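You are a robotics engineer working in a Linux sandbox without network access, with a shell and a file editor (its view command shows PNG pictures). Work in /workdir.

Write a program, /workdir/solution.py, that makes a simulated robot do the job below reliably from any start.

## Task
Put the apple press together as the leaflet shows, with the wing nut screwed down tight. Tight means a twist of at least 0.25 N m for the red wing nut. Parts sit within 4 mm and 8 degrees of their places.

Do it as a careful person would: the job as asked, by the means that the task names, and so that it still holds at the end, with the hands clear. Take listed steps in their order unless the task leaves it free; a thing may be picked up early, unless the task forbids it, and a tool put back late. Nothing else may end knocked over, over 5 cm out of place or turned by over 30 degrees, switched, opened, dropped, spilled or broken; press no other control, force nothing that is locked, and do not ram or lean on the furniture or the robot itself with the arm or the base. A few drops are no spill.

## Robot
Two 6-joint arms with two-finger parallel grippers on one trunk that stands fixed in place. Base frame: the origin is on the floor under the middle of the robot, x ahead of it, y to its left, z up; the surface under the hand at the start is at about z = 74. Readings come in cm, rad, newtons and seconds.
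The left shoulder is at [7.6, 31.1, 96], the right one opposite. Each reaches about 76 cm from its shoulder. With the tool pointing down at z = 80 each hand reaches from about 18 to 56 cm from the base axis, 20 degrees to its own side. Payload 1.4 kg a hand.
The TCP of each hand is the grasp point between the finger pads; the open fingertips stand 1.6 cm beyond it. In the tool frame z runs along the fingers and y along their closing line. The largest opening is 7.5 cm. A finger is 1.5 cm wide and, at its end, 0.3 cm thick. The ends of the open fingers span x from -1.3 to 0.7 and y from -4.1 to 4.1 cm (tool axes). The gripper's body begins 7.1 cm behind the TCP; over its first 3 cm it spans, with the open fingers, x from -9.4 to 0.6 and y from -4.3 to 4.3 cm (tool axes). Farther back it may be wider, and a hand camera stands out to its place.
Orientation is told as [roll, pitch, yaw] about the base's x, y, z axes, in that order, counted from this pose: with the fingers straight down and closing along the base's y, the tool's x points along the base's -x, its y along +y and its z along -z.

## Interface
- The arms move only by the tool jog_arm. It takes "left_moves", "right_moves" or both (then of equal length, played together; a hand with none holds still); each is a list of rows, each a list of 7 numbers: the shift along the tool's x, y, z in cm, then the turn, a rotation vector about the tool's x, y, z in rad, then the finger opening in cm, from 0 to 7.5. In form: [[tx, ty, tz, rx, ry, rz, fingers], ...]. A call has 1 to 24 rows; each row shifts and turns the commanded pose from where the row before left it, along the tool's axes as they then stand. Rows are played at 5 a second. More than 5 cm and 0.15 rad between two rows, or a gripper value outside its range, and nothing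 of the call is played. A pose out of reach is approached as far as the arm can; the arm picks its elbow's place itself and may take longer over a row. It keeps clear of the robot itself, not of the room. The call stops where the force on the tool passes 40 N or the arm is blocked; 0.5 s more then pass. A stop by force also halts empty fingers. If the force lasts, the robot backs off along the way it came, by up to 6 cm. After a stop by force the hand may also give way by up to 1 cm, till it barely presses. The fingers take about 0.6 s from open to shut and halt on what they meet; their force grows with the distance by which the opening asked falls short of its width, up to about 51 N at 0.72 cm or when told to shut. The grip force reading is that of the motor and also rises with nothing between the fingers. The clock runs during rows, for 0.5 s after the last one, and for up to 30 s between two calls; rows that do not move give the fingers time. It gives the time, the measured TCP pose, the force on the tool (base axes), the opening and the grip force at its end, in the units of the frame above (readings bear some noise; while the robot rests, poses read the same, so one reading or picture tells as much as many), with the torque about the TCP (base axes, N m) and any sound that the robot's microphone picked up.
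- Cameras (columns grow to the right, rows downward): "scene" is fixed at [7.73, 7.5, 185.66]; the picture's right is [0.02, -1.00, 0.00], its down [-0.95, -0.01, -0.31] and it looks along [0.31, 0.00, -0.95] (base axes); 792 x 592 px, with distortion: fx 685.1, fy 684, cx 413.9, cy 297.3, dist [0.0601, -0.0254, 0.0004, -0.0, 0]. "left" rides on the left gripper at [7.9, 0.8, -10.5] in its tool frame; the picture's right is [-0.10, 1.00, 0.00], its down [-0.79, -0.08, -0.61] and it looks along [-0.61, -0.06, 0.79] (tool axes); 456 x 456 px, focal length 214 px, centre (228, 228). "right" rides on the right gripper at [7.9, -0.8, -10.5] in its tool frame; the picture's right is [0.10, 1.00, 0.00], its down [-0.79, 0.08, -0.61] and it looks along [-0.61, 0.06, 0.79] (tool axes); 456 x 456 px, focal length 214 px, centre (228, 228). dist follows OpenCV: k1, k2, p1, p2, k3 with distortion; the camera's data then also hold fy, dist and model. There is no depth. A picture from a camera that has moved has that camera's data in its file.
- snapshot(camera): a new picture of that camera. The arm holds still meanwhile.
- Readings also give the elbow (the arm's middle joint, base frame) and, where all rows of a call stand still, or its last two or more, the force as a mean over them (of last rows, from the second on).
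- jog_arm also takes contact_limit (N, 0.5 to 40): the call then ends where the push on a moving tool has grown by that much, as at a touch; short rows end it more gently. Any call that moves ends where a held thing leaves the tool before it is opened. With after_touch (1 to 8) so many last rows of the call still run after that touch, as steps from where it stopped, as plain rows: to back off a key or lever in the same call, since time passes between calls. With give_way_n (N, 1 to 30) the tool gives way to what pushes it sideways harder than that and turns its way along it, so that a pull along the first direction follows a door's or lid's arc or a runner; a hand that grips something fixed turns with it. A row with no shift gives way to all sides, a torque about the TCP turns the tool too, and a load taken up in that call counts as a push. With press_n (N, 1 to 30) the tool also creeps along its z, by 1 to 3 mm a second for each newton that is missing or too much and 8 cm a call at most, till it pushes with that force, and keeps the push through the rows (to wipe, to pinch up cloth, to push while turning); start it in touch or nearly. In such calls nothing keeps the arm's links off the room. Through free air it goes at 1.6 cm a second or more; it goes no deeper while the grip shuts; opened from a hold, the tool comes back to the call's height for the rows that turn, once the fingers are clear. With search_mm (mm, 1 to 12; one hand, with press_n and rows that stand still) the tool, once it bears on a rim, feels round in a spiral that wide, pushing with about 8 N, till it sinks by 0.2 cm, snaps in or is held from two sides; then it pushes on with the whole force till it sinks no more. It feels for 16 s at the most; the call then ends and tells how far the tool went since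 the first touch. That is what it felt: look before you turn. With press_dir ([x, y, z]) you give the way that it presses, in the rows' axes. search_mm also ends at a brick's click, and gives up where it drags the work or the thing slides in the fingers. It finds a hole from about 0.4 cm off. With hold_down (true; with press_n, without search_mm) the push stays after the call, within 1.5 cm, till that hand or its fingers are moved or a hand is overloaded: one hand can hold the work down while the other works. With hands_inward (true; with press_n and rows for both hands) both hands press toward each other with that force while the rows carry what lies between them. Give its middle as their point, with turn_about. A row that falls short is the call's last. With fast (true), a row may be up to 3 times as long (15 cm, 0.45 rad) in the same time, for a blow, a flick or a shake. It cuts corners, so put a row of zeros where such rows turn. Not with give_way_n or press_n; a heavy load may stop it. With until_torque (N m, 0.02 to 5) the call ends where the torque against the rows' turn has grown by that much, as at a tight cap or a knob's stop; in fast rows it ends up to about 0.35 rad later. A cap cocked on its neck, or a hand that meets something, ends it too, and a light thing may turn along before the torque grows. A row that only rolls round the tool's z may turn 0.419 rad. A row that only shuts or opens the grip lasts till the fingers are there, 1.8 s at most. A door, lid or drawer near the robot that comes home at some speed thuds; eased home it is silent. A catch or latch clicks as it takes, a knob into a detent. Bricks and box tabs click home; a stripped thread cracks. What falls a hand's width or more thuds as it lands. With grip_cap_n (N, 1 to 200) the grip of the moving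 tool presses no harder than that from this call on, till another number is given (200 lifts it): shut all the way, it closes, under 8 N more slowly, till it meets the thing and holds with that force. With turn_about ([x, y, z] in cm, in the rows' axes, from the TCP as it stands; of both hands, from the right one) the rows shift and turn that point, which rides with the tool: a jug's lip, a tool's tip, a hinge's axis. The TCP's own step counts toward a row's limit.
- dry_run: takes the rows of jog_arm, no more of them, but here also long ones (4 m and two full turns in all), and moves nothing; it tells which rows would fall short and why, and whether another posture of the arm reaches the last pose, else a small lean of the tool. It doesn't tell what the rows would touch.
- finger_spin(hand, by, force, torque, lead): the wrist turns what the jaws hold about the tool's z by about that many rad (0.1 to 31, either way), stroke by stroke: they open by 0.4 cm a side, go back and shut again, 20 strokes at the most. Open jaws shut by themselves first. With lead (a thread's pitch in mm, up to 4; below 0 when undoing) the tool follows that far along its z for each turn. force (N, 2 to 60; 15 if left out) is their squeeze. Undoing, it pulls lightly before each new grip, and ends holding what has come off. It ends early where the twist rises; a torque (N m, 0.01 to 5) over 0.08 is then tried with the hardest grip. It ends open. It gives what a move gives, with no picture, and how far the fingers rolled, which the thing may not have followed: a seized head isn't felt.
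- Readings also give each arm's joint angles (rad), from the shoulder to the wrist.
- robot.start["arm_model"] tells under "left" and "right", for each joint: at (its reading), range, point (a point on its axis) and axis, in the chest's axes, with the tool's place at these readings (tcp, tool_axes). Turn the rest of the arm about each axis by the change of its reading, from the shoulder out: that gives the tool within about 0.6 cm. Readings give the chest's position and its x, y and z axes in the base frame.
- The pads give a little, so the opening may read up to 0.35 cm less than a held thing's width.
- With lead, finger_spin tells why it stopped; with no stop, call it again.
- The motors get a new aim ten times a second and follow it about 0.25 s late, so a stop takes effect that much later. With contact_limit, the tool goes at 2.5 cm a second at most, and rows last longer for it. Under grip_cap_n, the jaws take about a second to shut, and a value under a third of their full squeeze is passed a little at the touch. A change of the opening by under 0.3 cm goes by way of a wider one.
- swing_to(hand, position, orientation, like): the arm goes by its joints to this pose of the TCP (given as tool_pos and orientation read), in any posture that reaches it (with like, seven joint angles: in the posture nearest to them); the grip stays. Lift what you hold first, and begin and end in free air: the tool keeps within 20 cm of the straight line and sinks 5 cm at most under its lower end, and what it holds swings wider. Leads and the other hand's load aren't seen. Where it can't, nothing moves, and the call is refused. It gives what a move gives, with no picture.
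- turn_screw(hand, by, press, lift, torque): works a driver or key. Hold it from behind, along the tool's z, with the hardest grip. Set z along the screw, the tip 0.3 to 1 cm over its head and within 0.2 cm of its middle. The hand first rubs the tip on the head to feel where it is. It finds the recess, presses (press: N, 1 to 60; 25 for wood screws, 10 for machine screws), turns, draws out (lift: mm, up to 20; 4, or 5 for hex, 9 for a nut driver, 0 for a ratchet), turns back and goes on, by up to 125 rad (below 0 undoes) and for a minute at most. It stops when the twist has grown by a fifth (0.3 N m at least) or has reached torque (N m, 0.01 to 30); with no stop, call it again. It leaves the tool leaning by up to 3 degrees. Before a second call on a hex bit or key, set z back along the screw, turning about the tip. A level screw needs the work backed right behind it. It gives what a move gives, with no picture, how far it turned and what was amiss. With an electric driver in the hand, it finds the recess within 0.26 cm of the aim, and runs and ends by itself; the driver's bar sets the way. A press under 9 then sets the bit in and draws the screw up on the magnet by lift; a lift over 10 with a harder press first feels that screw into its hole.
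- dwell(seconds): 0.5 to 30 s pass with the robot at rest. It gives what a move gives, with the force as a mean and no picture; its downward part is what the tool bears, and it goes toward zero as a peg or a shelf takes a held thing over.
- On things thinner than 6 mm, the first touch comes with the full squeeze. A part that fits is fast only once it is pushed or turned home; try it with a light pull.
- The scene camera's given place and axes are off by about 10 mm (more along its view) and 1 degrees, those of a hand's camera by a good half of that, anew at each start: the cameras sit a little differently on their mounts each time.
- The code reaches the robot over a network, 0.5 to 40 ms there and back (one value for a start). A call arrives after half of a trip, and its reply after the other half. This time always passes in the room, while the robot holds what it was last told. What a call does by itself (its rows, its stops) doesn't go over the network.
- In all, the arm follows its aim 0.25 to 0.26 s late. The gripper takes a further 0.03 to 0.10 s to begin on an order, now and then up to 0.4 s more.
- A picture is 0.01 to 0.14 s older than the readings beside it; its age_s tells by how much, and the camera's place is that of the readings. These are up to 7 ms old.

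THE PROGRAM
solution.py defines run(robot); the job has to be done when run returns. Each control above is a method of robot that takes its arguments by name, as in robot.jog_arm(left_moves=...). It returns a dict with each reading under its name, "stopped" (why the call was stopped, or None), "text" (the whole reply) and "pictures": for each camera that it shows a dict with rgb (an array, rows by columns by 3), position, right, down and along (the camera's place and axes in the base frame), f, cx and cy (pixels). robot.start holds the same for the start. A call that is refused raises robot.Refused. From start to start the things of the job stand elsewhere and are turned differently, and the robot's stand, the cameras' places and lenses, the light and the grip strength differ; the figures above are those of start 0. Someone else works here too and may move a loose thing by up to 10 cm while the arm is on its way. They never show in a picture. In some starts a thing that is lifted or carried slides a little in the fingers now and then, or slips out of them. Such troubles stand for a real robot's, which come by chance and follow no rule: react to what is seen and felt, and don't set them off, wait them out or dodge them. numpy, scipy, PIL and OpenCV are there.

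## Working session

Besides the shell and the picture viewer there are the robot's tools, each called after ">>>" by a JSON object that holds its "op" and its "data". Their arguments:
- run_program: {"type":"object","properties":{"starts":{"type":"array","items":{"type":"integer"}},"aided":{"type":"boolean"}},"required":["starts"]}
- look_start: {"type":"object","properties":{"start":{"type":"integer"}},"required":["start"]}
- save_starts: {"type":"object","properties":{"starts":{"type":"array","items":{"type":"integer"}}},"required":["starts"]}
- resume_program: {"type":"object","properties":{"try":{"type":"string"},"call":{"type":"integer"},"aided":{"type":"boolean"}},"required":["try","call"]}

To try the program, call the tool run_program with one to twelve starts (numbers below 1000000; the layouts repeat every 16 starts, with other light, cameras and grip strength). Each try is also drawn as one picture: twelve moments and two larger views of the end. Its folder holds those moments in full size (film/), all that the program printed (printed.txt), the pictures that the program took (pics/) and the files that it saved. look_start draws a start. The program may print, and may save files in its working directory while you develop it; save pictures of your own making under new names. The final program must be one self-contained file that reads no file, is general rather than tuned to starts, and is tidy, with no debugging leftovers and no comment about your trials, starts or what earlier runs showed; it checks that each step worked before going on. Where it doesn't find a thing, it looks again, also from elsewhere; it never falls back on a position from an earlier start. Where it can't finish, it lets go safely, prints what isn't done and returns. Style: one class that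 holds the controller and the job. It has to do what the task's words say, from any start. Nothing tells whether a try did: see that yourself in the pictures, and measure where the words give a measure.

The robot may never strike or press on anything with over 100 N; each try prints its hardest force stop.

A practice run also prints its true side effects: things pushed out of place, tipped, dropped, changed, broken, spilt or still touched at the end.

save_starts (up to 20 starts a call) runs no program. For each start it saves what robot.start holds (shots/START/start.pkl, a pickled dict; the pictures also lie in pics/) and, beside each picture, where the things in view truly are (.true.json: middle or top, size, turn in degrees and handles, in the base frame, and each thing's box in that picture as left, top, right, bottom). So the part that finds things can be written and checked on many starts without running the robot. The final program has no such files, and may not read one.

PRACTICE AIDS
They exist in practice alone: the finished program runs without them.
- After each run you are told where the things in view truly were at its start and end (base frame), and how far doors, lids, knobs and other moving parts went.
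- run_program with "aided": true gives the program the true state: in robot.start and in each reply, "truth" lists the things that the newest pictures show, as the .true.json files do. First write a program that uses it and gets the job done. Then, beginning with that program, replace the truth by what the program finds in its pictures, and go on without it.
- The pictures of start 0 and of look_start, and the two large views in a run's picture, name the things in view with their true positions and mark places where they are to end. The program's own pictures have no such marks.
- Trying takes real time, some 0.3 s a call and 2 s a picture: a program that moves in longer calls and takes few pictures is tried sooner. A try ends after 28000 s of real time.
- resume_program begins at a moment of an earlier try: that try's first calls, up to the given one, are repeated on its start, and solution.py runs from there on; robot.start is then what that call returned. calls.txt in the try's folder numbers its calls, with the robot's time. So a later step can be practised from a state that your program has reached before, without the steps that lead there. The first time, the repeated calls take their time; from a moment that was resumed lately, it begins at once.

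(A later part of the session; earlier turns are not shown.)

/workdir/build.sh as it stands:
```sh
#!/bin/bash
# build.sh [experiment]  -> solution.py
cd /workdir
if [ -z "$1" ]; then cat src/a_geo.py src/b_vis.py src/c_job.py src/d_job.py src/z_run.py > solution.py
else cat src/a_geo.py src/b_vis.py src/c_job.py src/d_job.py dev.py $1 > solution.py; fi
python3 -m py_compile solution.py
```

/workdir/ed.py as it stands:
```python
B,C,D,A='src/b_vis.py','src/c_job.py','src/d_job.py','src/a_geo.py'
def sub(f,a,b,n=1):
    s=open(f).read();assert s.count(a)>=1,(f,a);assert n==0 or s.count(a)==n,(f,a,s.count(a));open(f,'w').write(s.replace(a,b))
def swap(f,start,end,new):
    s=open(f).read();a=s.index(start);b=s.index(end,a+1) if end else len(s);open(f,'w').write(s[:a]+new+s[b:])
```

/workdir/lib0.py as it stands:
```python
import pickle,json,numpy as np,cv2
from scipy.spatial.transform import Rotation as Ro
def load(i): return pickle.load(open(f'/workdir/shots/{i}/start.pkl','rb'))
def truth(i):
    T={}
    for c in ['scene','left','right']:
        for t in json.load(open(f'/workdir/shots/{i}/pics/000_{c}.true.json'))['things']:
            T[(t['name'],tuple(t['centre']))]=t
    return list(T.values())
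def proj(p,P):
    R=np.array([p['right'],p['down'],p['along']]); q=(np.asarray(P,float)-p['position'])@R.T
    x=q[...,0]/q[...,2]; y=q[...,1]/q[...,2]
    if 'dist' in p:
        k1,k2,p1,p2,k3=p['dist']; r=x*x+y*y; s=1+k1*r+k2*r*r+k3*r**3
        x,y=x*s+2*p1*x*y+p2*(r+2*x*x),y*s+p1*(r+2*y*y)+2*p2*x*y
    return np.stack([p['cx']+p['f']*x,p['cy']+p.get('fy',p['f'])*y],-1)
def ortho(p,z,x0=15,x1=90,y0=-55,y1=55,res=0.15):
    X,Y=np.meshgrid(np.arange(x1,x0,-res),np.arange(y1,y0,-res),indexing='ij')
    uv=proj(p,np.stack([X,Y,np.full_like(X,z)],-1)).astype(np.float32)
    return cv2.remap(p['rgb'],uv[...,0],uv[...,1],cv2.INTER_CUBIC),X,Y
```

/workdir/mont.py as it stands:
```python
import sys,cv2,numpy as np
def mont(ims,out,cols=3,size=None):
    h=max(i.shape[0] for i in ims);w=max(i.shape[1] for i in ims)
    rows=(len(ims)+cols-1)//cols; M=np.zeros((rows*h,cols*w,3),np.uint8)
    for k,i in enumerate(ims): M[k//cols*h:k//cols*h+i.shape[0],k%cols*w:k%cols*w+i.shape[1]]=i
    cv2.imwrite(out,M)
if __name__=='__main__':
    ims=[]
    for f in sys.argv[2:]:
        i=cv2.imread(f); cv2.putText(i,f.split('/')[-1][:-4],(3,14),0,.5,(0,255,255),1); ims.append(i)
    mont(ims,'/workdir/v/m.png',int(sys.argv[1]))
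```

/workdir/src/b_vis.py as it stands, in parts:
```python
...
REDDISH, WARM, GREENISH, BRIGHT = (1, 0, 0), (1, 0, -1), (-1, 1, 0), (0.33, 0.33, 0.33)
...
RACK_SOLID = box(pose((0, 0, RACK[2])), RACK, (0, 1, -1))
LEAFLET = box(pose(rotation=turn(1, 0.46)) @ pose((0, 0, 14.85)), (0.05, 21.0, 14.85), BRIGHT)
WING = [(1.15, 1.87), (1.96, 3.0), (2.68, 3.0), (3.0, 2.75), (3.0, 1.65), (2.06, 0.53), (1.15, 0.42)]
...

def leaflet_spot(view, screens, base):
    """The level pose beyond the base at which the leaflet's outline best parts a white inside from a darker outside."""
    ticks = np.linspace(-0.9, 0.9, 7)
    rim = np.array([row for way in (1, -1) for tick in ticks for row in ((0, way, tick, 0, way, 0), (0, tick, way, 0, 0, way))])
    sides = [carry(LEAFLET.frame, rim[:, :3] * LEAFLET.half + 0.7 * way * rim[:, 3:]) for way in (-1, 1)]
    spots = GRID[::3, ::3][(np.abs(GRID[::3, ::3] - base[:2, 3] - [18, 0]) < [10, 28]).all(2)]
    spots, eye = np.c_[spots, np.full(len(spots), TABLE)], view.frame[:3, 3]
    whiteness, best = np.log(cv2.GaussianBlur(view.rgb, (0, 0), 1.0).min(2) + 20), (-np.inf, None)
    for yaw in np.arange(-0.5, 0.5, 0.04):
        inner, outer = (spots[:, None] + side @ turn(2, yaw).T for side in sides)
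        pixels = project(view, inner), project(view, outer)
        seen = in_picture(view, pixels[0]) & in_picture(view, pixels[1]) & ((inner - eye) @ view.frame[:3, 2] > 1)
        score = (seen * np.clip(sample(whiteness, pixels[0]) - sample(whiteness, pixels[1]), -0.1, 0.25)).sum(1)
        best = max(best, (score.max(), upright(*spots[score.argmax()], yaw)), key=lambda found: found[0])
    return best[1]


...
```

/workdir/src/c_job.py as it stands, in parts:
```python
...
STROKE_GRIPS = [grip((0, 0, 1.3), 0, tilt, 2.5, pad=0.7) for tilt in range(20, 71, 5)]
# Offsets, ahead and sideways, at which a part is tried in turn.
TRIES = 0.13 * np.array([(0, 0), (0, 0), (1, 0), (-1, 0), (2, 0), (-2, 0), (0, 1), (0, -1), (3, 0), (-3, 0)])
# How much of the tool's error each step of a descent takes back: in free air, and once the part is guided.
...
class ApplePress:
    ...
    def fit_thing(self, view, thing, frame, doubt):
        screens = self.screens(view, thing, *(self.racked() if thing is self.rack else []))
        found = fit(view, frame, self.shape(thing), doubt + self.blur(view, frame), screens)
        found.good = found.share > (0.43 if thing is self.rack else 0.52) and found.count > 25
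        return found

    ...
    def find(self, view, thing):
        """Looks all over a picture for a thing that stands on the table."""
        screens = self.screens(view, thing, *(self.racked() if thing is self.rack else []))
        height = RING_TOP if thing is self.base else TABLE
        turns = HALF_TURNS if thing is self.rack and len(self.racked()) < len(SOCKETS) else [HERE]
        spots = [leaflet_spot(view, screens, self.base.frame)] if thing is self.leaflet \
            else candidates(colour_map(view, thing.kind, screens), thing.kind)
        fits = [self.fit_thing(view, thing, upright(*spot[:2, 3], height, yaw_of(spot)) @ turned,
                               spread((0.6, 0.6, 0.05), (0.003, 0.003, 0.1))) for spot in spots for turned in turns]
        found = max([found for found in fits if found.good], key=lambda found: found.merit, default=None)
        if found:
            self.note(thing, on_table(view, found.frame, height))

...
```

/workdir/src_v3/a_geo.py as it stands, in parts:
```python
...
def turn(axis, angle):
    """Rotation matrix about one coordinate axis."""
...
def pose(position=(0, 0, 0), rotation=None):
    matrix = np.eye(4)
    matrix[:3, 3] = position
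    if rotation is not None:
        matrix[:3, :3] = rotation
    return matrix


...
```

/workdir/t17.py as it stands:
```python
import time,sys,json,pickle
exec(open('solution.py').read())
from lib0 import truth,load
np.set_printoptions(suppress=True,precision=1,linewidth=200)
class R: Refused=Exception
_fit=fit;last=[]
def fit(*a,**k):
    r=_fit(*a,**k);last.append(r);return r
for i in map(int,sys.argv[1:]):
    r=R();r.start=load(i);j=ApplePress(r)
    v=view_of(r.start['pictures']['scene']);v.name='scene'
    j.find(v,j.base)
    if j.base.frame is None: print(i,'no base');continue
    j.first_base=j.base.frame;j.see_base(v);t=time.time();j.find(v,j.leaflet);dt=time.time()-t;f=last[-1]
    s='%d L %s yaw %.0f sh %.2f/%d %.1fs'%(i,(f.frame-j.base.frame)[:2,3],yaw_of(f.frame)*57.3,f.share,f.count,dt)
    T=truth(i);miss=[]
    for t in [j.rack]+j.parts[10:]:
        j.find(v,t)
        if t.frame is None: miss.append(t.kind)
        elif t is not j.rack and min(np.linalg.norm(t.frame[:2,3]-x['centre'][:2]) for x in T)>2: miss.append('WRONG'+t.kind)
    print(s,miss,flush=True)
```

```bash
cd /workdir && cat > e.py <<'E'
from ed import *
sub(B,"turn(1, 0.46)) @ pose((0, 0, 14.85)), (0.05, 21.0, 14.85), BRIGHT)","turn(1, 0.51)) @ pose((0, 0, 15.1)), (0.05, 21.0, 15.1), BRIGHT)")
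sub(B,"def leaflet_spot(view, screens, base):","def leaflet_spot(view, base):")
sub(C,"leaflet_spot(view, screens, self.base.frame)","leaflet_spot(view, self.base.frame)")
sub(C,"TRIES = 0.13 * np.array([(0, 0), (0, 0), (1, 0), (-1, 0), (2, 0), (-2, 0), (0, 1), (0, -1), (3, 0), (-3, 0)])",
 "TRIES = 0.14 * np.array([(0, 0), (0, 0), (1, 0), (-1, 0), (2, 0), (-2, 0), (3, 0), (-3, 0), (0, 1), (0, -1), (4, 0)])")
sub(C,"# Offsets, ahead and sideways,","# Offsets, backward and sideways,")
sub(C,'''found.good = found.share > (0.43 if thing is self.rack else 0.52) and found.count > 25''','''found.good = found.share > {"rack": 0.43, "leaflet": 0.6}.get(thing.kind, 0.52) and found.count > 25''')
E
python3 e.py; ./build.sh; (python3 t17.py 0 1 2 3 4 5 6 7 8 9 10 11 12 13 14 15 > o1.txt &  python3 t17.py 128 129 130 131 116 117 118 119 120 121 122 123 124 125 126 127 > o2.txt; wait); paste <(cut -d[ -f1,2 o1.txt) <(cut -d[ -f1,2 o2.txt); (python3 t10.py 0 1 2 3 4 5 7 8 > o1.txt 2>&1 & python3 t10.py 9 10 11 12 13 14 15 > o2.txt 2>&1; wait); cat o1.txt o2.txt | cut -c1-330
```

```text
0 L [17.4 -1.7] yaw -3 sh 0.93/204 0.6s 	128 L [17.5 -1.7] yaw -3 sh 0.93/94 0.5s 
1 L [17.4 -6. ] yaw 0 sh 0.92/237 0.6s 	129 L [17.4 -6.1] yaw -0 sh 0.91/194 0.6s 
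2 L [19.  -0.3] yaw -1 sh 0.95/136 0.7s 	130 L [19.  -0.3] yaw -1 sh 0.94/149 0.7s 
3 L [15.  6.] yaw 1 sh 0.95/147 0.7s 	131 L [15.2  5.6] yaw -1 sh 0.96/204 0.7s 
4 L [19.1  0.1] yaw 0 sh 0.96/168 0.7s 	116 L [19.  -0.2] yaw -1 sh 0.88/146 0.9s 
5 L [15.1 -2. ] yaw 9 sh 0.96/204 0.6s 	117 L [15. -2.] yaw 9 sh 0.94/237 0.7s 
6 L [19.  0.] yaw 0 sh 0.96/170 0.6s 	118 L [19.   0.3] yaw 1 sh 0.93/204 0.7s 
7 L [17.7 -1.7] yaw -1 sh 0.95/148 0.8s 	119 L [17.6 -1.6] yaw -1 sh 0.78/113 0.5s 
8 L [18.4 -1.3] yaw -2 sh 0.95/204 0.7s 	120 L [18.4 -1.5] yaw -2 sh 0.97/150 0.7s 
9 L [19.   0.2] yaw 1 sh 0.97/110 0.7s 	121 no base
10 L [18.  -1.7] yaw -2 sh 0.96/138 0.8s 	122 L [17.3 -1. ] yaw -2 sh 0.97/215 1.0s 
11 L [15.6  0.4] yaw 3 sh 0.94/204 0.8s 	123 L [15.6  0.4] yaw 3 sh 0.95/129 0.6s 
12 L [19.   0.2] yaw 1 sh 0.96/237 0.7s 	124 L [19.1 -0.2] yaw -0 sh 0.95/146 0.5s 
13 L [14.9  1.7] yaw -2 sh 0.94/200 0.7s 	125 L [14.9  1.7] yaw -2 sh 0.94/204 0.7s 
14 L [18.9  0. ] yaw 0 sh 0.93/215 0.6s 	126 L [19.   0.1] yaw 0 sh 0.95/204 0.5s 
15 L [18.1  6.6] yaw 2 sh 0.94/103 0.7s 	127 L [18.2  6.3] yaw 1 sh 0.94/104 0.6s 
Still running in the background as job /tmp/bash_jobs.1000/53d6c9513556 (pid 5603).
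```

```bash
cd /workdir && cat o1.txt o2.txt | cut -c1-300
```

```text
0 7rT50:19 7c/2s|6rT55:12 5c/2s|8lT40:9 |9lT30:8 |0lT30:8 |1lT30:7 |5lT45:7 4c/2s|4lT30:6 6c/4s|3lT30:6 6c/2s|2lT30:5 FBLIND,5c/2s|hoo l25:4 e0.2 |pla r25:3 e4.8 |spa r25:2 e2.7 |spa r25:0 |col r25:3 e0.6 |nut r25:3  | strokes right 30 75
1 7rT75:35 5c/3s|6rT75:24 4c/3s|8lT65:18 |9lT40:15 |0lT35:14 |5lT45:14 6c/2s|4lT35:12 |2l25:12 |3lT30:11 FBLIND,5c/2s|1lT35:6 FBLIND|hoo l35:4 e0.2 |pla r55:5 e6.7 |spa r50:4 e3.6 |spa r50:2 |col l45:5 e0.6 |nut r50:5  | strokes left 55 20
2 7rT50:20 3c/3s|6rT30:20 4c/3s|5rT35:20 4c/2s|8lT60:20 |9lT45:17 |0lT40:16 |1rT45:14 |2rT55:11 3c/2s|4lT45:8 7c/2s|3lT40:6 FBLIND,4c/3s|hoo l40:4 e0.2 |pla r30:3 e5.7 |spa r30:1 e2.7 |spa r30:0 |col r30:4 e0.6 |nut r40:4  | strokes right 40 70
3 7rT35:12 3c/2s|6rT40:11 5c/3s|5lT45:9 4c/5s|8lT40:8 |4lT30:7 |3lT30:7 |2lT30:6 |9lT30:6 |0lT30:6 |1lT30:5 FBLIND|hoo l20:4 e0.2 |pla r25:3 e4.8 |spa r25:1 e2.7 |spa r25:0 |col r25:3 e0.6 |nut r25:4  | strokes right 30 75
4 7rT70:37 6c/3s|6rT60:36 4c/3s|5lT65:32 6c/4s|8lT70:29 |4lT45:25 |9lT50:24 |0lT45:22 |2l35:21 3c/2s|3lT45:20 e0.6 FBLIND,3c/2s|1lT65:13 e0.6 FBLIND|hoo l45:5 e0.2 |pla r45:4 e6.7 |spa r45:3 e3.6 |spa r45:1 |col r40:5 e0.6 |nut r45:4  | strokes right 60 70
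5 7rT50:20 5c/2s|6rT40:18 6c/2s|8lT55:16 |9lT40:14 |5lT55:14 5c/3s|0lT35:11 |1lT50:11 |2rT45:9 3c/2s|4lT35:6 5c/2s|3lT35:6 FBLIND,4c/7s|hoo l35:4 e0.2 |pla r35:3 e5.7 |spa r35:2 e2.7 |spa r35:0 |col r30:4 e0.6 |nut r35:3  | strokes right 45 75
7 7rT35:13 3c/2s|6rT30:10 4c/3s|8lT40:9 |5lT45:8 6c/3s|4lT35:7 |3lT25:7 |2lT30:6 |9lT30:6 |0lT30:6 |1lT30:5 FBLIND|hoo l25:4 e0.2 |pla r25:3 e4.8 |spa r25:1 e2.7 |spa r25:0 |col r25:3 e0.6 |nut r30:6  | strokes right 30 75
8 7rT75:46 6c/3s|relay l [42.  9.] 1 plan4s|6rT45:26  plan8s|2l30:24 |8lT70:23 |9lT45:19 |0lT35:18 |5lT55:17 6c/2s|4lT40:15 7c/2s|3lT35:14 FBLIND,6c/2s|1lT50:8 e0.6 FBLIND|hoo l40:4 e0.2 |pla r50:4 e6.7 |spa r50:3 e3.6 |spa r50:1 |col r45:5 e0.6 |nut l45:4  | strokes left 65 15
9 7rT40:13 3c/2s|6rT30:9 4c/2s|5lT35:8 5c/4s|8lT35:7 |9lT25:7 |0lT30:6 |1lT30:6 |4lT30:6 |3lT30:6 4c/2s|2lT30:5 FBLIND|hoo l15:3 e0.2 |pla l30:3 e5.7 |spa r30:1 e2.7 |spa r30:0 |col r30:4 e0.6 |nut r30:3  | strokes left 35 10
10 7rT25:13 4c/2s|6rT35:9 5c/4s|8lT30:7 |5lT35:7 5c/4s|9lT30:7 |4lT30:7 |3lT25:6 |2lT25:6 |0lT25:6 |1lT25:5 FBLIND|hoo l10:3 e0.2 |pla r20:3 e4.8 |spa r25:1 e2.7 |spa r30:0 |col l25:3 e0.6 |nut r15:3  | strokes right 25 80
11 7l35:16 FBLIND,6c/4s|8lT45:11 |9lT30:9 |0lT30:9 |6lT55:9 5c/5s|1lT30:7 |5lT30:6 6c/2s|4lT30:6 |3lT30:6 5c/2s|2lT25:6 FBLIND|hoo l10:3 e0.2 |pla l30:3 e5.7 |spa r50:3 e3.6 |spa l40:0 |col l40:5 e0.6 |nut r50:4  | strokes left 35 25
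12 7rT25:13  plan6s|6rT35:9 5c/4s|8lT30:7 |5lT35:7 6c/4s|9lT30:7 |4lT30:7 |3lT25:6 |0lT25:6 |2lT25:6 |1lT25:5 FBLIND|hoo l10:3 e0.2 |pla r20:2 e4.8 |spa r25:2 e2.7 |spa r25:0 |col r15:3 e0.6 |nut l35:4  | strokes right 25 80
13 7rT40:16 6c/2s|6rT20:10 |8lT30:7 |9lT30:7 |5lT35:9 5c/3s|0lT30:8 |4lT20:8 |3lT20:7 |2lT20:7 |1lT20:6 FBLIND|hoo l10:3 e0.2 5c/3s|pla r20:2 e4.8 |spa r25:1 e2.7 |spa r25:0 |col r15:3 e0.6 |nut NOWAY | strokes right 25 80
14 7rT70:29 7c/4s plan7s|6rT70:20 5c/3s|5lT45:9 5c/3s|4lT30:8 7c/4s|3lT30:8 |2lT30:7 |8lT40:7 |9lT30:6 |0lT30:6 |1lT30:5 FBLIND|hoo l25:4 e0.2 |pla r25:3 e4.8 |spa r55:6 e3.6 |spa r30:0 |col r25:3 e0.6 |nut r25:3  | strokes right 30 75
15 7rT55:19 6c/3s|6rT45:12 3c/2s|5lT45:9 5c/3s|4lT30:8 |3lT30:8 |2lT30:7 |8lT40:7 |9lT30:6 |0lT30:6 |1lT30:5 FBLIND|hoo l25:4 e0.2 |pla r25:3 e4.8 |spa r25:2 e2.7 |spa r30:0 |col l50:8 e0.6 |nut r25:3  | strokes right 30 75
```

```bash
cd /workdir && ./build.sh && tail -12 solution.py
```

```text
    def undone(self):
        missing = Counter(thing.kind for thing in self.parts if thing.place is None)
        return [f"{count} x {kind} not in place" for kind, count in missing.items()] + ["nut not tight"] * (not self.tight)


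def run(robot):
    press = ApplePress(robot)
    try:
        press.build()
    except (RuntimeError, robot.Refused) as trouble:
        print(f"Stopped, as {trouble}. Not done: {', '.join(press.undone())}.")
    press.stand_clear()
```

>>> {"op": "run_program", "data": {"starts": [21,23,25,27,29,20]}}

```text
start 21: the program ran to its end; ended at 1207 s after 739 calls; force stops 0; side effects: none; picture: runs/024_start21/film.png
truly, at the start (base frame, cm): beech stave middle [41.7, 32.3, 80.0], turned -76.0 degrees; beech stave middle [42.7, 28.2, 80.0], turned -76.0 degrees; beech stave middle [43.7, 24.1, 80.0], turned -76.0 degrees; beech stave middle [44.7, 20.1, 80.0], turned -76.0 degrees; beech stave middle [45.7, 16.0, 80.0], turned -76.0 degrees; beech stave middle [35.9, 30.9, 80.0], turned -76.0 degrees; beech stave middle [36.9, 26.8, 80.0], turned -76.0 degrees; beech stave middle [37.9, 22.7, 80.0], turned -76.0 degrees; beech stave middle [38.9, 18.6, 80.0], turned -76.0 degrees; beech stave middle [39.9, 14.5, 80.0], turned -76.0 degrees; steel hoop middle [64.2, 29.8, 74.9], turned -163.0 degrees; round pressing plate middle [37.7, -21.4, 76.1], turned -93.0 degrees; spacer block middle [44.0, -30.6, 75.7], turned -93.0 degrees; spacer block middle [46.6, -39.9, 75.7], turned 6.0 degrees; brass thrust collar middle [60.9, -17.7, 74.6], turned -23.0 degrees; red wing nut middle [58.8, -25.1, 75.5], turned 15.0 degrees
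truly, at the end (base frame, cm): beech stave middle [60.1, -1.8, 83.0], turned -162.0 degrees; beech stave middle [54.5, -9.3, 83.0], turned -90.0 degrees; beech stave middle [51.2, -8.2, 83.0], turned -126.0 degrees; beech stave middle [49.1, -1.7, 83.0], turned -18.0 degrees; beech stave middle [51.2, 1.2, 83.0], turned -54.0 degrees; beech stave middle [57.9, 1.1, 83.0], turned -126.0 degrees; beech stave middle [54.5, 2.3, 83.0], turned -91.0 degrees; beech stave middle [49.0, -5.3, 83.0], turned -162.0 degrees; beech stave middle [57.9, -8.1, 83.0], turned -54.0 degrees; beech stave middle [60.0, -5.3, 83.0], turned -17.0 degrees; steel hoop middle [54.5, -3.5, 87.3], turned -169.0 degrees; round pressing plate middle [54.5, -3.4, 80.1], turned -94.0 degrees; spacer block middle [54.6, -3.5, 84.0], turned -90.0 degrees; spacer block middle [54.6, -3.5, 87.5], turned 19.0 degrees; brass thrust collar middle [54.5, -3.5, 89.9], turned -20.0 degrees; red wing nut middle [54.5, -3.5, 92.0], turned -14.0 degrees

start 23: the program ran to its end; ended at 1273 s after 645 calls; force stops 0; side effects: none; picture: runs/024_start23/film.png
truly, at the start (base frame, cm): beech stave middle [37.3, 31.3, 80.0], turned -88.0 degrees; beech stave middle [37.5, 27.1, 80.0], turned -88.0 degrees; beech stave middle [37.6, 22.9, 80.0], turned -88.0 degrees; beech stave middle [37.8, 18.7, 80.0], turned -88.0 degrees; beech stave middle [38.0, 14.5, 80.0], turned -88.0 degrees; beech stave middle [31.3, 31.0, 80.0], turned -88.0 degrees; beech stave middle [31.5, 26.8, 80.0], turned -88.0 degrees; beech stave middle [31.7, 22.6, 80.0], turned -88.0 degrees; beech stave middle [31.8, 18.4, 80.0], turned -88.0 degrees; beech stave middle [32.0, 14.2, 80.0], turned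 -88.0 degrees; steel hoop middle [57.1, 22.4, 74.9], turned 94.0 degrees; round pressing plate middle [34.5, -26.5, 76.1], turned -98.0 degrees; spacer block middle [61.1, -39.0, 75.7], turned -68.0 degrees; spacer block middle [31.5, -9.9, 75.7], turned -168.0 degrees; brass thrust collar middle [45.7, -37.3, 74.6], turned -177.0 degrees; red wing nut middle [61.0, -29.6, 75.5], turned -105.0 degrees
truly, at the end (base frame, cm): beech stave middle [55.2, -1.7, 83.0], turned -162.0 degrees; beech stave middle [46.1, -8.2, 83.0], turned -127.0 degrees; beech stave middle [52.9, 1.2, 83.0], turned -125.0 degrees; beech stave middle [53.0, -8.2, 83.0], turned -54.0 degrees; beech stave middle [46.0, 1.2, 83.0], turned -54.0 degrees; beech stave middle [44.0, -5.3, 83.0], turned -162.0 degrees; beech stave middle [44.0, -1.8, 83.0], turned 162.0 degrees; beech stave middle [55.0, -5.3, 83.0], turned -17.0 degrees; steel hoop middle [49.7, -3.4, 87.4], turned 98.0 degrees; round pressing plate middle [49.6, -3.5, 80.1], turned -92.0 degrees; spacer block middle [49.4, -3.6, 87.5], turned -58.0 degrees; spacer block middle [49.6, -3.4, 84.0], turned -163.0 degrees; brass thrust collar middle [49.4, -3.5, 89.9], turned -152.0 degrees; red wing nut middle [53.3, -2.2, 87.0], turned -33.0 degrees; stave stand middle [34.7, 22.8, 75.4], turned -88.0 degrees
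Stopped, as a nut is nowhere to be seen. Not done: 1 x nut not in place, nut not tight.

start 25: the program ran to its end; ended at 1123 s after 684 calls; force stops 0; side effects: none; picture: runs/024_start25/film.png
truly, at the start (base frame, cm): beech stave middle [37.5, 33.3, 80.0], turned -87.0 degrees; beech stave middle [37.8, 29.1, 80.0], turned -87.0 degrees; beech stave middle [38.0, 24.9, 80.0], turned -87.0 degrees; beech stave middle [38.3, 20.7, 80.0], turned -87.0 degrees; beech stave middle [38.6, 16.5, 80.0], turned -87.0 degrees; beech stave middle [31.6, 32.9, 80.0], turned -87.0 degrees; beech stave middle [31.8, 28.7, 80.0], turned -87.0 degrees; beech stave middle [32.1, 24.5, 80.0], turned -87.0 degrees; beech stave middle [32.3, 20.4, 80.0], turned -87.0 degrees; beech stave middle [32.6, 16.2, 80.0], turned -87.0 degrees; steel hoop middle [52.7, 31.8, 74.9], turned -178.0 degrees; round pressing plate middle [36.8, -17.5, 76.1], turned -169.0 degrees; spacer block middle [31.7, -4.4, 75.7], turned -75.0 degrees; spacer block middle [56.2, -22.1, 75.7], turned -91.0 degrees; brass thrust collar middle [46.2, -32.4, 74.6], turned -171.0 degrees; red wing nut middle [48.2, -19.6, 75.5], turned -167.0 degrees
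truly, at the end (base frame, cm): beech stave middle [49.5, -4.3, 83.0], turned -90.0 degrees; beech stave middle [46.1, -3.2, 83.0], turned -126.0 degrees; beech stave middle [55.0, 3.2, 83.0], turned -162.0 degrees; beech stave middle [46.1, 6.1, 83.0], turned -54.0 degrees; beech stave middle [55.0, -0.2, 83.0], turned -18.0 degrees; beech stave middle [44.0, -0.3, 83.0], turned -162.0 degrees; beech stave middle [52.9, 6.2, 83.0], turned -126.0 degrees; beech stave middle [49.5, 7.3, 83.0], turned -90.0 degrees; beech stave middle [44.0, 3.2, 83.0], turned 162.0 degrees; beech stave middle [52.9, -3.1, 83.0], turned -54.0 degrees; steel hoop middle [49.5, 1.6, 87.3], turned -158.0 degrees; round pressing plate middle [49.5, 1.5, 80.1], turned -169.0 degrees; spacer block middle [49.6, 1.6, 84.0], turned -77.0 degrees; spacer block middle [49.5, 1.6, 87.5], turned -88.0 degrees; brass thrust collar middle [49.6, 1.5, 89.9], turned -144.0 degrees; red wing nut middle [49.5, 1.5, 92.0], turned 164.0 degrees

start 27: the program ran to its end; ended at 1145 s after 671 calls; force stops 0; side effects: none; picture: runs/024_start27/film.png
truly, at the start (base frame, cm): beech stave middle [42.2, 46.3, 80.0], turned -78.0 degrees; beech stave middle [43.1, 42.2, 80.0], turned -78.0 degrees; beech stave middle [43.9, 38.1, 80.0], turned -78.0 degrees; beech stave middle [44.8, 34.0, 80.0], turned -78.0 degrees; beech stave middle [45.7, 29.9, 80.0], turned -78.0 degrees; beech stave middle [36.3, 45.1, 80.0], turned -78.0 degrees; beech stave middle [37.2, 41.0, 80.0], turned -78.0 degrees; beech stave middle [38.1, 36.9, 80.0], turned -78.0 degrees; beech stave middle [38.9, 32.8, 80.0], turned -78.0 degrees; beech stave middle [39.8, 28.7, 80.0], turned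 -78.0 degrees; steel hoop middle [59.1, 39.1, 74.9], turned -177.0 degrees; round pressing plate middle [43.9, -7.9, 76.1], turned -21.0 degrees; spacer block middle [46.3, -26.2, 75.7], turned 162.0 degrees; spacer block middle [44.6, -18.4, 75.7], turned 8.0 degrees; brass thrust collar middle [56.1, -9.7, 74.6], turned -176.0 degrees; red wing nut middle [52.8, -26.8, 75.5], turned 82.0 degrees
truly, at the end (base frame, cm): beech stave middle [60.0, 9.6, 83.0], turned 162.0 degrees; beech stave middle [57.9, 16.1, 83.0], turned -126.0 degrees; beech stave middle [57.9, 6.8, 83.0], turned -55.0 degrees; beech stave middle [54.5, 5.7, 83.0], turned -91.0 degrees; beech stave middle [49.0, 9.6, 83.0], turned -162.0 degrees; beech stave middle [60.0, 13.2, 83.0], turned -162.0 degrees; beech stave middle [54.5, 17.2, 83.0], turned -90.0 degrees; beech stave middle [51.1, 16.1, 83.0], turned -54.0 degrees; beech stave middle [51.1, 6.8, 83.0], turned -124.0 degrees; beech stave middle [49.0, 13.2, 83.0], turned 162.0 degrees; steel hoop middle [54.5, 11.4, 87.3], turned -178.0 degrees; round pressing plate middle [54.6, 11.4, 80.1], turned -20.0 degrees; spacer block middle [54.5, 11.6, 87.5], turned -173.0 degrees; spacer block middle [54.5, 11.5, 84.0], turned 15.0 degrees; brass thrust collar middle [54.5, 11.5, 89.9], turned -174.0 degrees; red wing nut middle [54.5, 11.5, 92.0], turned 30.0 degrees

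start 29: the program ran to its end; ended at 1263 s after 753 calls; force stops 0; side effects: none; picture: runs/024_start29/film.png
truly, at the start (base frame, cm): beech stave middle [32.7, 33.8, 80.0], turned -87.0 degrees; beech stave middle [32.9, 29.6, 80.0], turned -87.0 degrees; beech stave middle [33.1, 25.4, 80.0], turned -87.0 degrees; beech stave middle [33.3, 21.2, 80.0], turned -87.0 degrees; beech stave middle [33.6, 17.1, 80.0], turned -87.0 degrees; beech stave middle [26.7, 33.5, 80.0], turned -87.0 degrees; beech stave middle [26.9, 29.3, 80.0], turned -87.0 degrees; beech stave middle [27.1, 25.1, 80.0], turned -87.0 degrees; beech stave middle [27.4, 20.9, 80.0], turned -87.0 degrees; beech stave middle [27.6, 16.8, 80.0], turned -87.0 degrees; steel hoop middle [58.1, 31.8, 74.9], turned -122.0 degrees; round pressing plate middle [37.7, -23.5, 76.1], turned -8.0 degrees; spacer block middle [61.7, -36.5, 75.7], turned 21.0 degrees; spacer block middle [33.2, -35.5, 75.7], turned 107.0 degrees; brass thrust collar middle [53.1, -25.7, 74.6], turned 44.0 degrees; stave stand middle [30.1, 25.3, 75.4], turned -87.0 degrees
truly, at the end (base frame, cm): beech stave middle [50.0, -1.8, 83.0], turned -162.0 degrees; beech stave middle [44.5, -9.3, 83.0], turned -90.0 degrees; beech stave middle [39.0, -5.3, 83.0], turned -162.0 degrees; beech stave middle [50.0, -5.3, 83.0], turned -18.0 degrees; beech stave middle [44.5, 2.3, 83.0], turned -90.0 degrees; beech stave middle [41.1, 1.1, 83.0], turned -54.0 degrees; beech stave middle [47.9, 1.1, 83.0], turned -126.0 degrees; beech stave middle [39.0, -1.7, 83.0], turned 162.0 degrees; beech stave middle [47.9, -8.1, 83.0], turned -54.0 degrees; steel hoop middle [44.4, -3.6, 87.3], turned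 -124.0 degrees; round pressing plate middle [44.5, -3.5, 80.1], turned -3.0 degrees; spacer block middle [44.4, -3.5, 87.5], turned 27.0 degrees; spacer block middle [44.4, -3.5, 84.0], turned 117.0 degrees; brass thrust collar middle [44.5, -3.5, 89.9], turned 50.0 degrees; red wing nut middle [44.5, -3.5, 92.0], turned 152.0 degrees; stave stand middle [30.1, 25.3, 75.4], turned -87.0 degrees

start 20: the program ran to its end; ended at 1317 s after 803 calls; force stops 0; side effects: none; picture: runs/024_start20/film.png
truly, at the start (base frame, cm): beech stave middle [50.9, 32.3, 80.0], turned -93.0 degrees; beech stave middle [50.7, 28.1, 80.0], turned -93.0 degrees; beech stave middle [50.4, 23.9, 80.0], turned -93.0 degrees; beech stave middle [50.2, 19.7, 80.0], turned -93.0 degrees; beech stave middle [50.0, 15.6, 80.0], turned -93.0 degrees; beech stave middle [44.9, 32.7, 80.0], turned -93.0 degrees; beech stave middle [44.7, 28.5, 80.0], turned -93.0 degrees; beech stave middle [44.4, 24.3, 80.0], turned -93.0 degrees; beech stave middle [44.2, 20.1, 80.0], turned -93.0 degrees; beech stave middle [44.0, 15.9, 80.0], turned -93.0 degrees; steel hoop middle [64.7, 20.0, 74.9], turned -160.0 degrees; round pressing plate middle [68.9, -27.3, 76.1], turned -180.0 degrees; spacer block middle [47.4, -30.4, 75.7], turned -110.0 degrees; spacer block middle [59.3, -18.1, 75.7], turned 12.0 degrees; brass thrust collar middle [48.7, -19.4, 74.6], turned -131.0 degrees; red wing nut middle [40.3, -5.2, 75.5], turned -161.0 degrees
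truly, at the end (base frame, cm): beech stave middle [56.0, -8.2, 83.0], turned -126.0 degrees; beech stave middle [62.9, 1.2, 83.0], turned -126.0 degrees; beech stave middle [54.0, -1.7, 83.0], turned -17.0 degrees; beech stave middle [56.1, 1.2, 83.0], turned -54.0 degrees; beech stave middle [65.0, -5.3, 83.0], turned -18.0 degrees; beech stave middle [59.4, -9.3, 83.0], turned -89.0 degrees; beech stave middle [64.9, -1.7, 83.0], turned -162.0 degrees; beech stave middle [59.4, 2.3, 83.0], turned -90.0 degrees; beech stave middle [53.9, -5.2, 83.0], turned -162.0 degrees; beech stave middle [62.8, -8.2, 83.0], turned -54.0 degrees; steel hoop middle [59.5, -3.6, 87.3], turned -155.0 degrees; round pressing plate middle [59.4, -3.4, 80.1], turned -165.0 degrees; spacer block middle [59.4, -3.4, 84.0], turned -109.0 degrees; spacer block middle [59.4, -3.4, 87.5], turned 22.0 degrees; brass thrust collar middle [59.5, -3.5, 89.9], turned -131.0 degrees; red wing nut middle [59.5, -3.5, 92.0], turned 160.0 degrees
```

```bash
cd /workdir && cp -r src src_v4 && grep -n -i -E "thud|left the tool|stopped|reach" runs/024_*/calls.txt | cut -c1-220 | head -30; tail -150 runs/024_start23/calls.txt | cut -c1-130 | head -90; ls runs/024_start23/pics | grep png | tail -40 | tr '\n' ' '
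```

```text
496 789.0 s jog_arm
497 793.8 s jog_arm
498 793.9 s snapshot
499 795.2 s jog_arm
500 797.0 s jog_arm
501 798.0 s jog_arm
502 799.3 s jog_arm
503 801.5 s jog_arm
504 806.3 s jog_arm
505 806.4 s snapshot
506 808.0 s jog_arm
507 809.2 s jog_arm
508 810.1 s jog_arm
509 811.0 s jog_arm
510 812.2 s jog_arm
511 813.3 s jog_arm
512 814.5 s jog_arm
513 815.6 s jog_arm
514 817.7 s jog_arm
515 819.5 s jog_arm
516 820.8 s jog_arm
517 822.1 s jog_arm
518 823.9 s jog_arm
519 825.9 s jog_arm
520 829.0 s jog_arm
521 830.6 s jog_arm
522 831.9 s jog_arm
523 832.0 s snapshot
524 833.7 s jog_arm
525 835.2 s jog_arm
526 836.0 s jog_arm
527 836.9 s jog_arm
528 836.9 s snapshot
529 838.7 s jog_arm
530 840.2 s jog_arm
531 841.0 s jog_arm
532 841.9 s jog_arm
533 842.0 s snapshot
534 843.7 s jog_arm
535 845.4 s jog_arm
536 846.2 s jog_arm
537 847.1 s jog_arm
538 847.1 s snapshot
539 848.9 s jog_arm
540 854.3 s jog_arm
541 855.0 s jog_arm
542 855.0 s snapshot
543 857.7 s jog_arm
544 863.1 s jog_arm
545 863.1 s snapshot
546 879.5 s jog_arm
547 883.5 s jog_arm
548 883.5 s snapshot
549 899.9 s jog_arm
550 905.2 s jog_arm
551 906.4 s jog_arm
552 906.4 s snapshot
553 923.9 s jog_arm
554 924.9 s jog_arm
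555 926.4 s jog_arm
556 931.8 s jog_arm
557 932.5 s jog_arm
558 932.5 s snapshot
559 948.0 s jog_arm
560 951.4 s jog_arm
561 951.4 s snapshot
562 966.2 s jog_arm
563 971.2 s jog_arm
564 971.2 s snapshot
565 993.0 s jog_arm
566 998.2 s jog_arm
567 998.2 s snapshot
568 1003.2 s jog_arm
569 1004.3 s jog_arm
570 1009.7 s jog_arm
571 1011.2 s jog_arm
572 1011.3 s snapshot
573 1013.4 s jog_arm
574 1017.8 s jog_arm
575 1017.8 s snapshot
576 1022.9 s jog_arm
577 1024.0 s jog_arm
578 1029.4 s jog_arm
579 1030.6 s jog_arm
580 1030.6 s snapshot
581 1032.8 s jog_arm
582 1035.8 s jog_arm
583 1035.8 s snapshot
584 1042.4 s jog_arm
585 1043.5 s jog_arm
490_right.png 504_right.png 514_right.png 517_right.png 524_right.png 538_right.png 542_right.png 545_right.png 552_right.png 571_right.png 576_right.png 581_right.png 586_right.png 590_scene.png 593_right.png 596_right.png 601_right.png 607_left.png 610_left.png 614_left.png 617_left.png 622_right.png 626_right.png 631_left.png 634_left.png 639_right.png 644_left.png 650_right.png 653_right.png 658_left.png 661_left.png 666_right.png 669_right.png 673_right.png 677_right.png 683_left.png 687_left.png 691_left.png 695_left.png 698_left.png 
```

```bash
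cd /workdir && cat > cp.py <<'E'
import sys,cv2,glob,numpy as np
from mont import mont
# cp.py run cols zoom x0,y0,x1,y1 n...   (pics/ folder of a clean run)
run,cols,z,c=sys.argv[1],int(sys.argv[2]),float(sys.argv[3]),[int(a) for a in sys.argv[4].split(',')]
ims=[]
for it in sys.argv[5:]:
    f=glob.glob(f'runs/{run}/pics/{int(it):03d}_*.png');im=cv2.imread(f[0]);im=(255*(im/255)**.8).astype(np.uint8)
    if 'scene' not in f[0]: im=im[::-1,::-1]
    im=cv2.resize(im[c[1]:c[3],c[0]:c[2]],None,fx=z,fy=z,interpolation=cv2.INTER_CUBIC);cv2.putText(im,it,(3,14),0,.5,(0,255,255),1);ims.append(im)
mont(ims,'v/m.png',cols)
E
ls runs/024_start23/pics | grep png | wc -l; grep -c snapshot runs/024_start23/calls.txt; python3 cp.py 024_start23 5 1.0 78,150,378,450 538 542 545 552 571 576 581 586 593 596 601 607 610 614 617
```

```text
111
108
```

View /workdir/v/m.png

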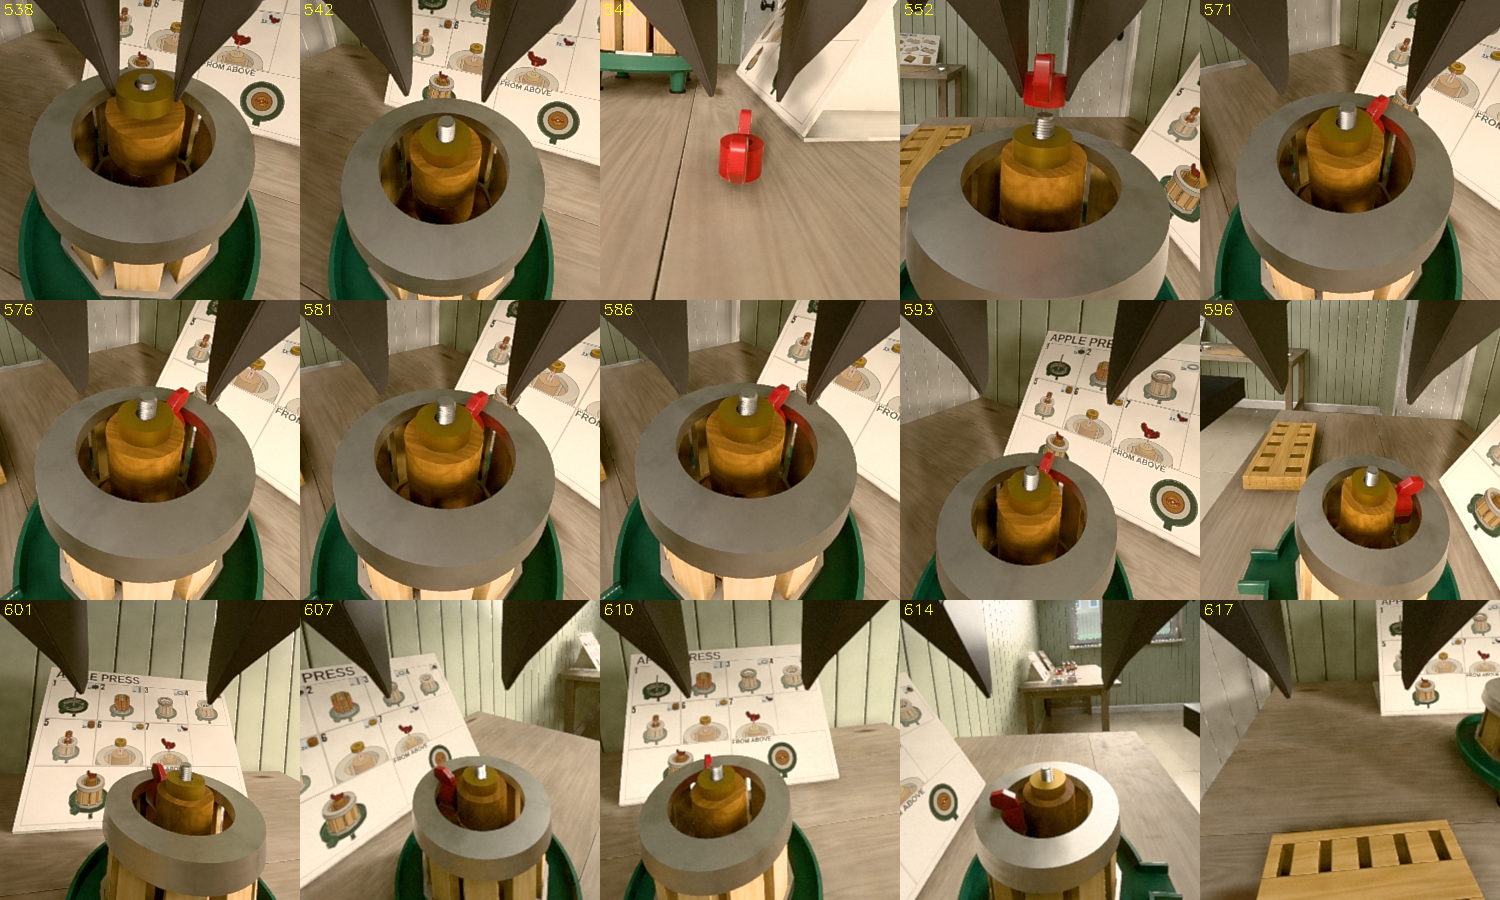

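```bash
cd /workdir && for r in runs/020_start10 runs/020_start12 runs/022_*; do echo $r; awk '/^PICK .* nut/{p=1} p&&/lower|sight|swivel [0-9]+ -30/{print} p&&/ nut (True|False)/{print;exit}' $r/dbg.txt | cut -c1-150; done; grep -n snapshot runs/024_start23/calls.txt | sed -n '68,73p'; grep -n "^5[0-2]" runs/024_start23/calls.txt | sed -n '4,40p' | tr '\n' ';' | cut -c1-900
```

```text
runs/020_start10
   sight 514 free [-2.05 -0.83 16.24  0.15  0.36  0.18]  [([44.5, -3.4, 94.6], 45.0, 0)]
   lower 4.3 True [-0.12 -0.32  4.31  0.04 -0.08 -0.16] [4.6, 3.3, -0.9]
   lower -4.0 True [ 0.04  0.25  2.29  0.42 -0.76 -0.05] [3.7, 3.1, 8.4]
   swivel 523 -30 True 2.42 0.05 [ 46.78 -36.11  74.07] 45
   sight 527 free [-0.17  0.22 11.32 -0.14  0.77 -0.42]  [([44.6, -3.3, 94.0], 45.0, 1)]
   lower 4.3 True [ 0.24 -0.12  4.21 -0.01 -0.22 -0.01] [3.1, 2.5, -0.8]
   lower -4.0 True [-1.79 -0.56  0.31 -0.06  0.14 -0.06] [4.1, 2.0, 6.3]
   swivel 537 -30 True 2.42 0.07 [ 46.78 -36.11  74.07] 45
   nut True [44.14 -3.49 91.55] 16 [([44.5, -3.5, 93.0], 15.0, 0)]
runs/020_start12
   sight 1132 free [-1.83  0.26 19.76  0.07  0.03  0.03]  [([44.3, -3.5, 94.9], 136.0, 0)]
   lower 4.3 True [ 0.17  0.37  3.24  0.03 -0.01  0.15] [-3.8, 2.7, -1.7]
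   lower -4.0 True [-0.04  0.66 -0.26 -0.05 -0.09  0.15] [2.4, -1.4, 7.4]
   swivel 1141 -30 True 2.44 0.11 [58.52  4.16 73.86] -56
   nut True [44.42 -3.53 91.54] -100 [([44.5, -3.5, 93.0], 79.0, 0)]
runs/022_start1
   sight 705 free [-3.8  -0.82 12.63 -0.3   0.33 -0.65]  [([59.2, 6.4, 94.4], 44.0, 1)]
   lower 4.3 True  [ 0.27  0.08  4.06 -0.17 -0.19  0.04] [2.3, 2.2, -1.6]
   lower -4.0 True [1, 1, 0] [ 0.97 -0.26  0.16  0.15 -0.18 -0.34] [4.2, 1.7, 2.7]
   swivel 715 -30 True 2.44 0.09 [ 63.67 -24.44  73.87] -33
   nut True [58.82  6.8  91.47] 15 [([59.5, 6.5, 93.0], 15.0, 0)]
runs/022_start14
   sight 591 free [-1.1  -3.06 10.83 -0.7   0.74 -1.3 ]  [([49.4, -3.6, 94.1], 29.0, 1)]
   lower 4.3 True  [ 0.75  1.    5.84  0.19 -0.22  0.15] [1.9, 0.8, 0.6]
   lower -4.0 True [2, 0, -1, -1] [-0.63 -1.67 -1.23 -0.29 -0.04  0.03] [4.6, 2.7, 5.3]
   swivel 601 -30 True 2.42 0.09 [ 30.75 -27.81  74.11] -55
   nut True [48.8  -4.17 91.59] -1 [([49.5, -3.5, 93.0], 1.0, 0)]
runs/022_start15
   sight 627 free [-2.1   0.41 15.22  0.27  0.22  0.04]  [([49.4, -3.4, 94.5], -150.0, 0)]
   lower 4.3 True  [ 0.3  -0.71  4.21 -0.1  -0.1  -0.08] [5.8, 3.6, 0.4]
   lower -4.0 True [2, 1, 1] [-1.05 -0.58  0.6  -0.   -0.05  0.02] [-1.6, -0.7, 2.8]
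   swivel 636 -30 True 2.41 0.11 [ 56.96 -21.7   74.03] 18
   nut True [49.06 -4.57 91.56] 1 [([49.5, -3.5, 93.0], -179.0, 0)]
runs/022_start2
   sight 554 free [-3.07  0.23 14.51 -0.56  0.84  0.53]  [([54.4, -8.4, 94.3], 1.0, 1)]
   lower 4.3 True  [ 0.91  0.31  4.25 -0.03 -0.08 -0.18] [-3.8, -2.3, -1.6]
   lower -4.0 True [1, 0, 0] [-0.57 -0.56 -0.   -0.08  0.15 -0.33] [-0.8, 0.3, 7.4]
   swivel 563 -30 True 2.43 0.03 [ 70.17 -32.39  73.85] -13
   nut True [54.59 -6.57 91.45] -111 [([54.5, -8.5, 93.0], -113.0, 0)]
runs/022_start6
   sight 511 free [ 1.56 -2.09  8.59  0.3   2.76  0.11] slid [([54.1, 11.5, 94.1], -15.0, 1)]
   lower 4.3 True  [ 0.62  0.2   4.46  0.01 -0.09 -0.16] [3.6, -0.8, -0.1]
   lower -4.0 True [3, 1, 0] [ 1.03 -0.54 -0.2  -0.11 -0.17 -0.12] [-2.0, 0.6, 2.0]
   swivel 521 -30 True 2.42 0.04 [56.48 -6.46 73.97] -13
   sight 525 free [  2.26   0.31  19.36   0.06  -0.34 -29.19]  [([54.3, 12.1, 95.1], -44.0, 2)]
   lower 4.3 True  [ 0.11 -0.08  4.48 -0.09  0.02  0.23] [-0.5, -0.8, -0.1]
   lower -4.0 True [1, -1, -1] [ 2.9  -2.54 -1.14 -0.48 -0.99  0.08] [1.0, 0.0, 4.8]
   swivel 535 -30 True 2.42 0.08 [56.48 -6.46 73.97] -13
   sight 539 free [ -1.09  -2.03  19.63  -0.21  -0.31 -30.16]  [([53.9, 11.8, 95.1], -45.0, 2)]
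   lower 4.3 True  [ 0.09 -0.27  5.07 -0.06 -0.01  0.11] [0.9, -0.5, -0.8]
   lower -4.0 True [2, 0, -1] [ 2.35 -1.86 -0.82 -0.31 -0.77  0.11] [-3.1, 0.7, 3.3]
   swivel 549 -30 True 2.45 0.0 [56.48 -6.46 73.97] -13
   sight 553 free [ -0.59  -1.79  19.36  -1.13  -0.45 -29.34]  [([54.2, 11.8, 95.1], -43.0, 3)]
   lower 4.3 True  [-0.86  0.91  2.71  0.02  0.08  0.05] [3.6, -1.7, -0.4]
   lower -4.0 True [1, 0, -1] [ 0.53 -0.39 -0.74 -0.24 -0.44 -0.03] [0.2, -0.7, 0.5]
   swivel 563 -30 True 2.45 0.06 [56.48 -6.46 73.97] -13
   sight 567 free [  2.53  -2.23  19.07  -0.5   -0.18 -29.75]  [([54.4, 11.7, 95.0], -45.0, 2)]
   lower 4.3 True  [-0.34 -0.13  4.    0.05  0.04  0.12] [2.0, -0.2, -1.0]
   lower -4.0 True [2, 0, 0] [ 2.24 -0.98 -0.07 -0.39 -0.77  0.02] [-0.2, 0.3, 2.0]
   swivel 577 -30 True 2.45 0.03 [56.48 -6.46 73.97] -13
   sight 581 free [  1.45   0.58  18.28  -0.56  -0.24 -29.87]  [([54.2, 12.0, 95.0], -45.0, 2)]
   lower 4.3 True  [ 0.35 -0.44  4.44 -0.05 -0.27 -0.02] [-2.1, 0.9, -2.0]
   lower -4.0 True [3, 1, -1] [ 2.26 -0.06 -0.64 -0.1  -0.73 -0.06] [-1.6, 0.6, 0.7]
   swivel 592 -30 True 2.45 0.05 [56.48 -6.46 73.97] -13
   sight 596 free [  3.17  -3.92  18.95   0.11  -0.26 -29.73]  [([54.4, 11.5, 95.0], -45.0, 2)]
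   lower 4.3 True  [0.6  0.59 3.15 0.11 0.11 0.12] [1.4, -0.9, 0.3]
   lower -4.0 True [1, 0, 0] [ 4.18 -0.12 -0.33 -0.33 -1.07  0.26] [-3.1, 1.6, -0.2]
   swivel 606 -30 True 2.42 0.03 [56.48 -6.46 73.97] -13
   sight 610 free [  0.76  -2.78  19.4   -0.44  -0.08 -29.18]  [([54.2, 11.6, 95.1], -44.0, 2)]
   lower 4.3 True  [ 0.14  0.1   4.92 -0.06 -0.08  0.09] [-3.2, 0.4, -1.8]
   lower -4.0 True [3, 2, 0] [ 1.95 -0.08 -0.13 -0.32 -0.59  0.07] [-0.2, 0.1, 1.0]
   swivel 620 -30 True 2.42 0.03 [56.48 -6.46 73.97] -13
   sight 624 free [  1.82  -1.7   18.15  -1.08  -0.25 -29.45]  [([54.4, 11.7, 94.9], -45.0, 2)]
   lower 4.3 True  [0.66 1.   5.7  0.05 0.1  0.07] [-4.0, 1.7, -1.3]
   lower -4.0 True [2, 1, 0, 0] [ 4.25 -1.75 -0.41 -0.63 -1.3  -0.12] [3.2, -0.8, 2.6]
   swivel 635 -30 True 2.42 0.02 [56.48 -6.46 73.97] -13
   sight 639 free [  0.24   0.75  19.96  -0.66   0.22 -29.83]  [([54.2, 11.9, 95.1], -45.0, 2)]
   lower 4.3 True  [-0.31 -0.08  3.89 -0.03 -0.11  0.18] [0.5, 0.0, 0.6]
   lower -4.0 True [1, -1, -1] [ 0.    0.5  -1.19 -0.17 -0.13  0.29] [2.5, -0.4, 5.5]
   swivel 649 -30 True 2.42 0.09 [56.48 -6.46 73.97] -13
   nut True [54.84 10.95 91.45] -46 [([54.4, 11.6, 93.0], -45.0, 0)]
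runs/022_start8
   sight 593 free [-0.29 -1.76 16.98 -0.13  0.32 -0.09]  [([59.4, 1.3, 94.7], 29.0, 0)]
   lower 4.3 True  [ 0.39  0.04  4.89  0.08 -0.23  0.19] [-2.8, -1.8, -2.4]
   lower -4.0 True [2, 1, 0] [ 0.8   0.43  0.25  0.21 -0.47 -0.1 ] [-2.2, -2.2, -0.2]
   swivel 601 -30 True 2.43 0.11 [ 50.2  -39.74  74.04] -12
   nut True [59.58  0.04 91.52] -2 [([59.5, 1.5, 93.0], 0.0, 0)]
438:438 708.3 s snapshot
445:445 721.4 s snapshot
459:459 735.2 s snapshot
468:468 748.7 s snapshot
471:471 756.1 s snapshot
478:478 769.1 s snapshot
500:500 797.0 s jog_arm;501:501 798.0 s jog_arm;502:502 799.3 s jog_arm;503:503 801.5 s jog_arm;504:504 806.3 s jog_arm;505:505 806.4 s snapshot;506:506 808.0 s jog_arm;507:507 809.2 s jog_arm;508:508 810.1 s jog_arm;509:509 811.0 s jog_arm;510:510 812.2 s jog_arm;511:511 813.3 s jog_arm;512:512 814.5 s jog_arm;513:513 815.6 s jog_arm;514:514 817.7 s jog_arm;515:515 819.5 s jog_arm;516:516 820.8 s jog_arm;517:517 822.1 s jog_arm;518:518 823.9 s jog_arm;519:519 825.9 s jog_arm;520:520 829.0 s jog_arm;521:521 830.6 s jog_arm;522:522 831.9 s jog_arm;523:523 832.0 s snapshot;524:524 833.7 s jog_arm;525:525 835.2 s jog_arm;526:526 836.0 s jog_arm;527:527 836.9 s jog_arm;528:528 836.9 s snapshot;529:529 838.7 s jog_arm;
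```

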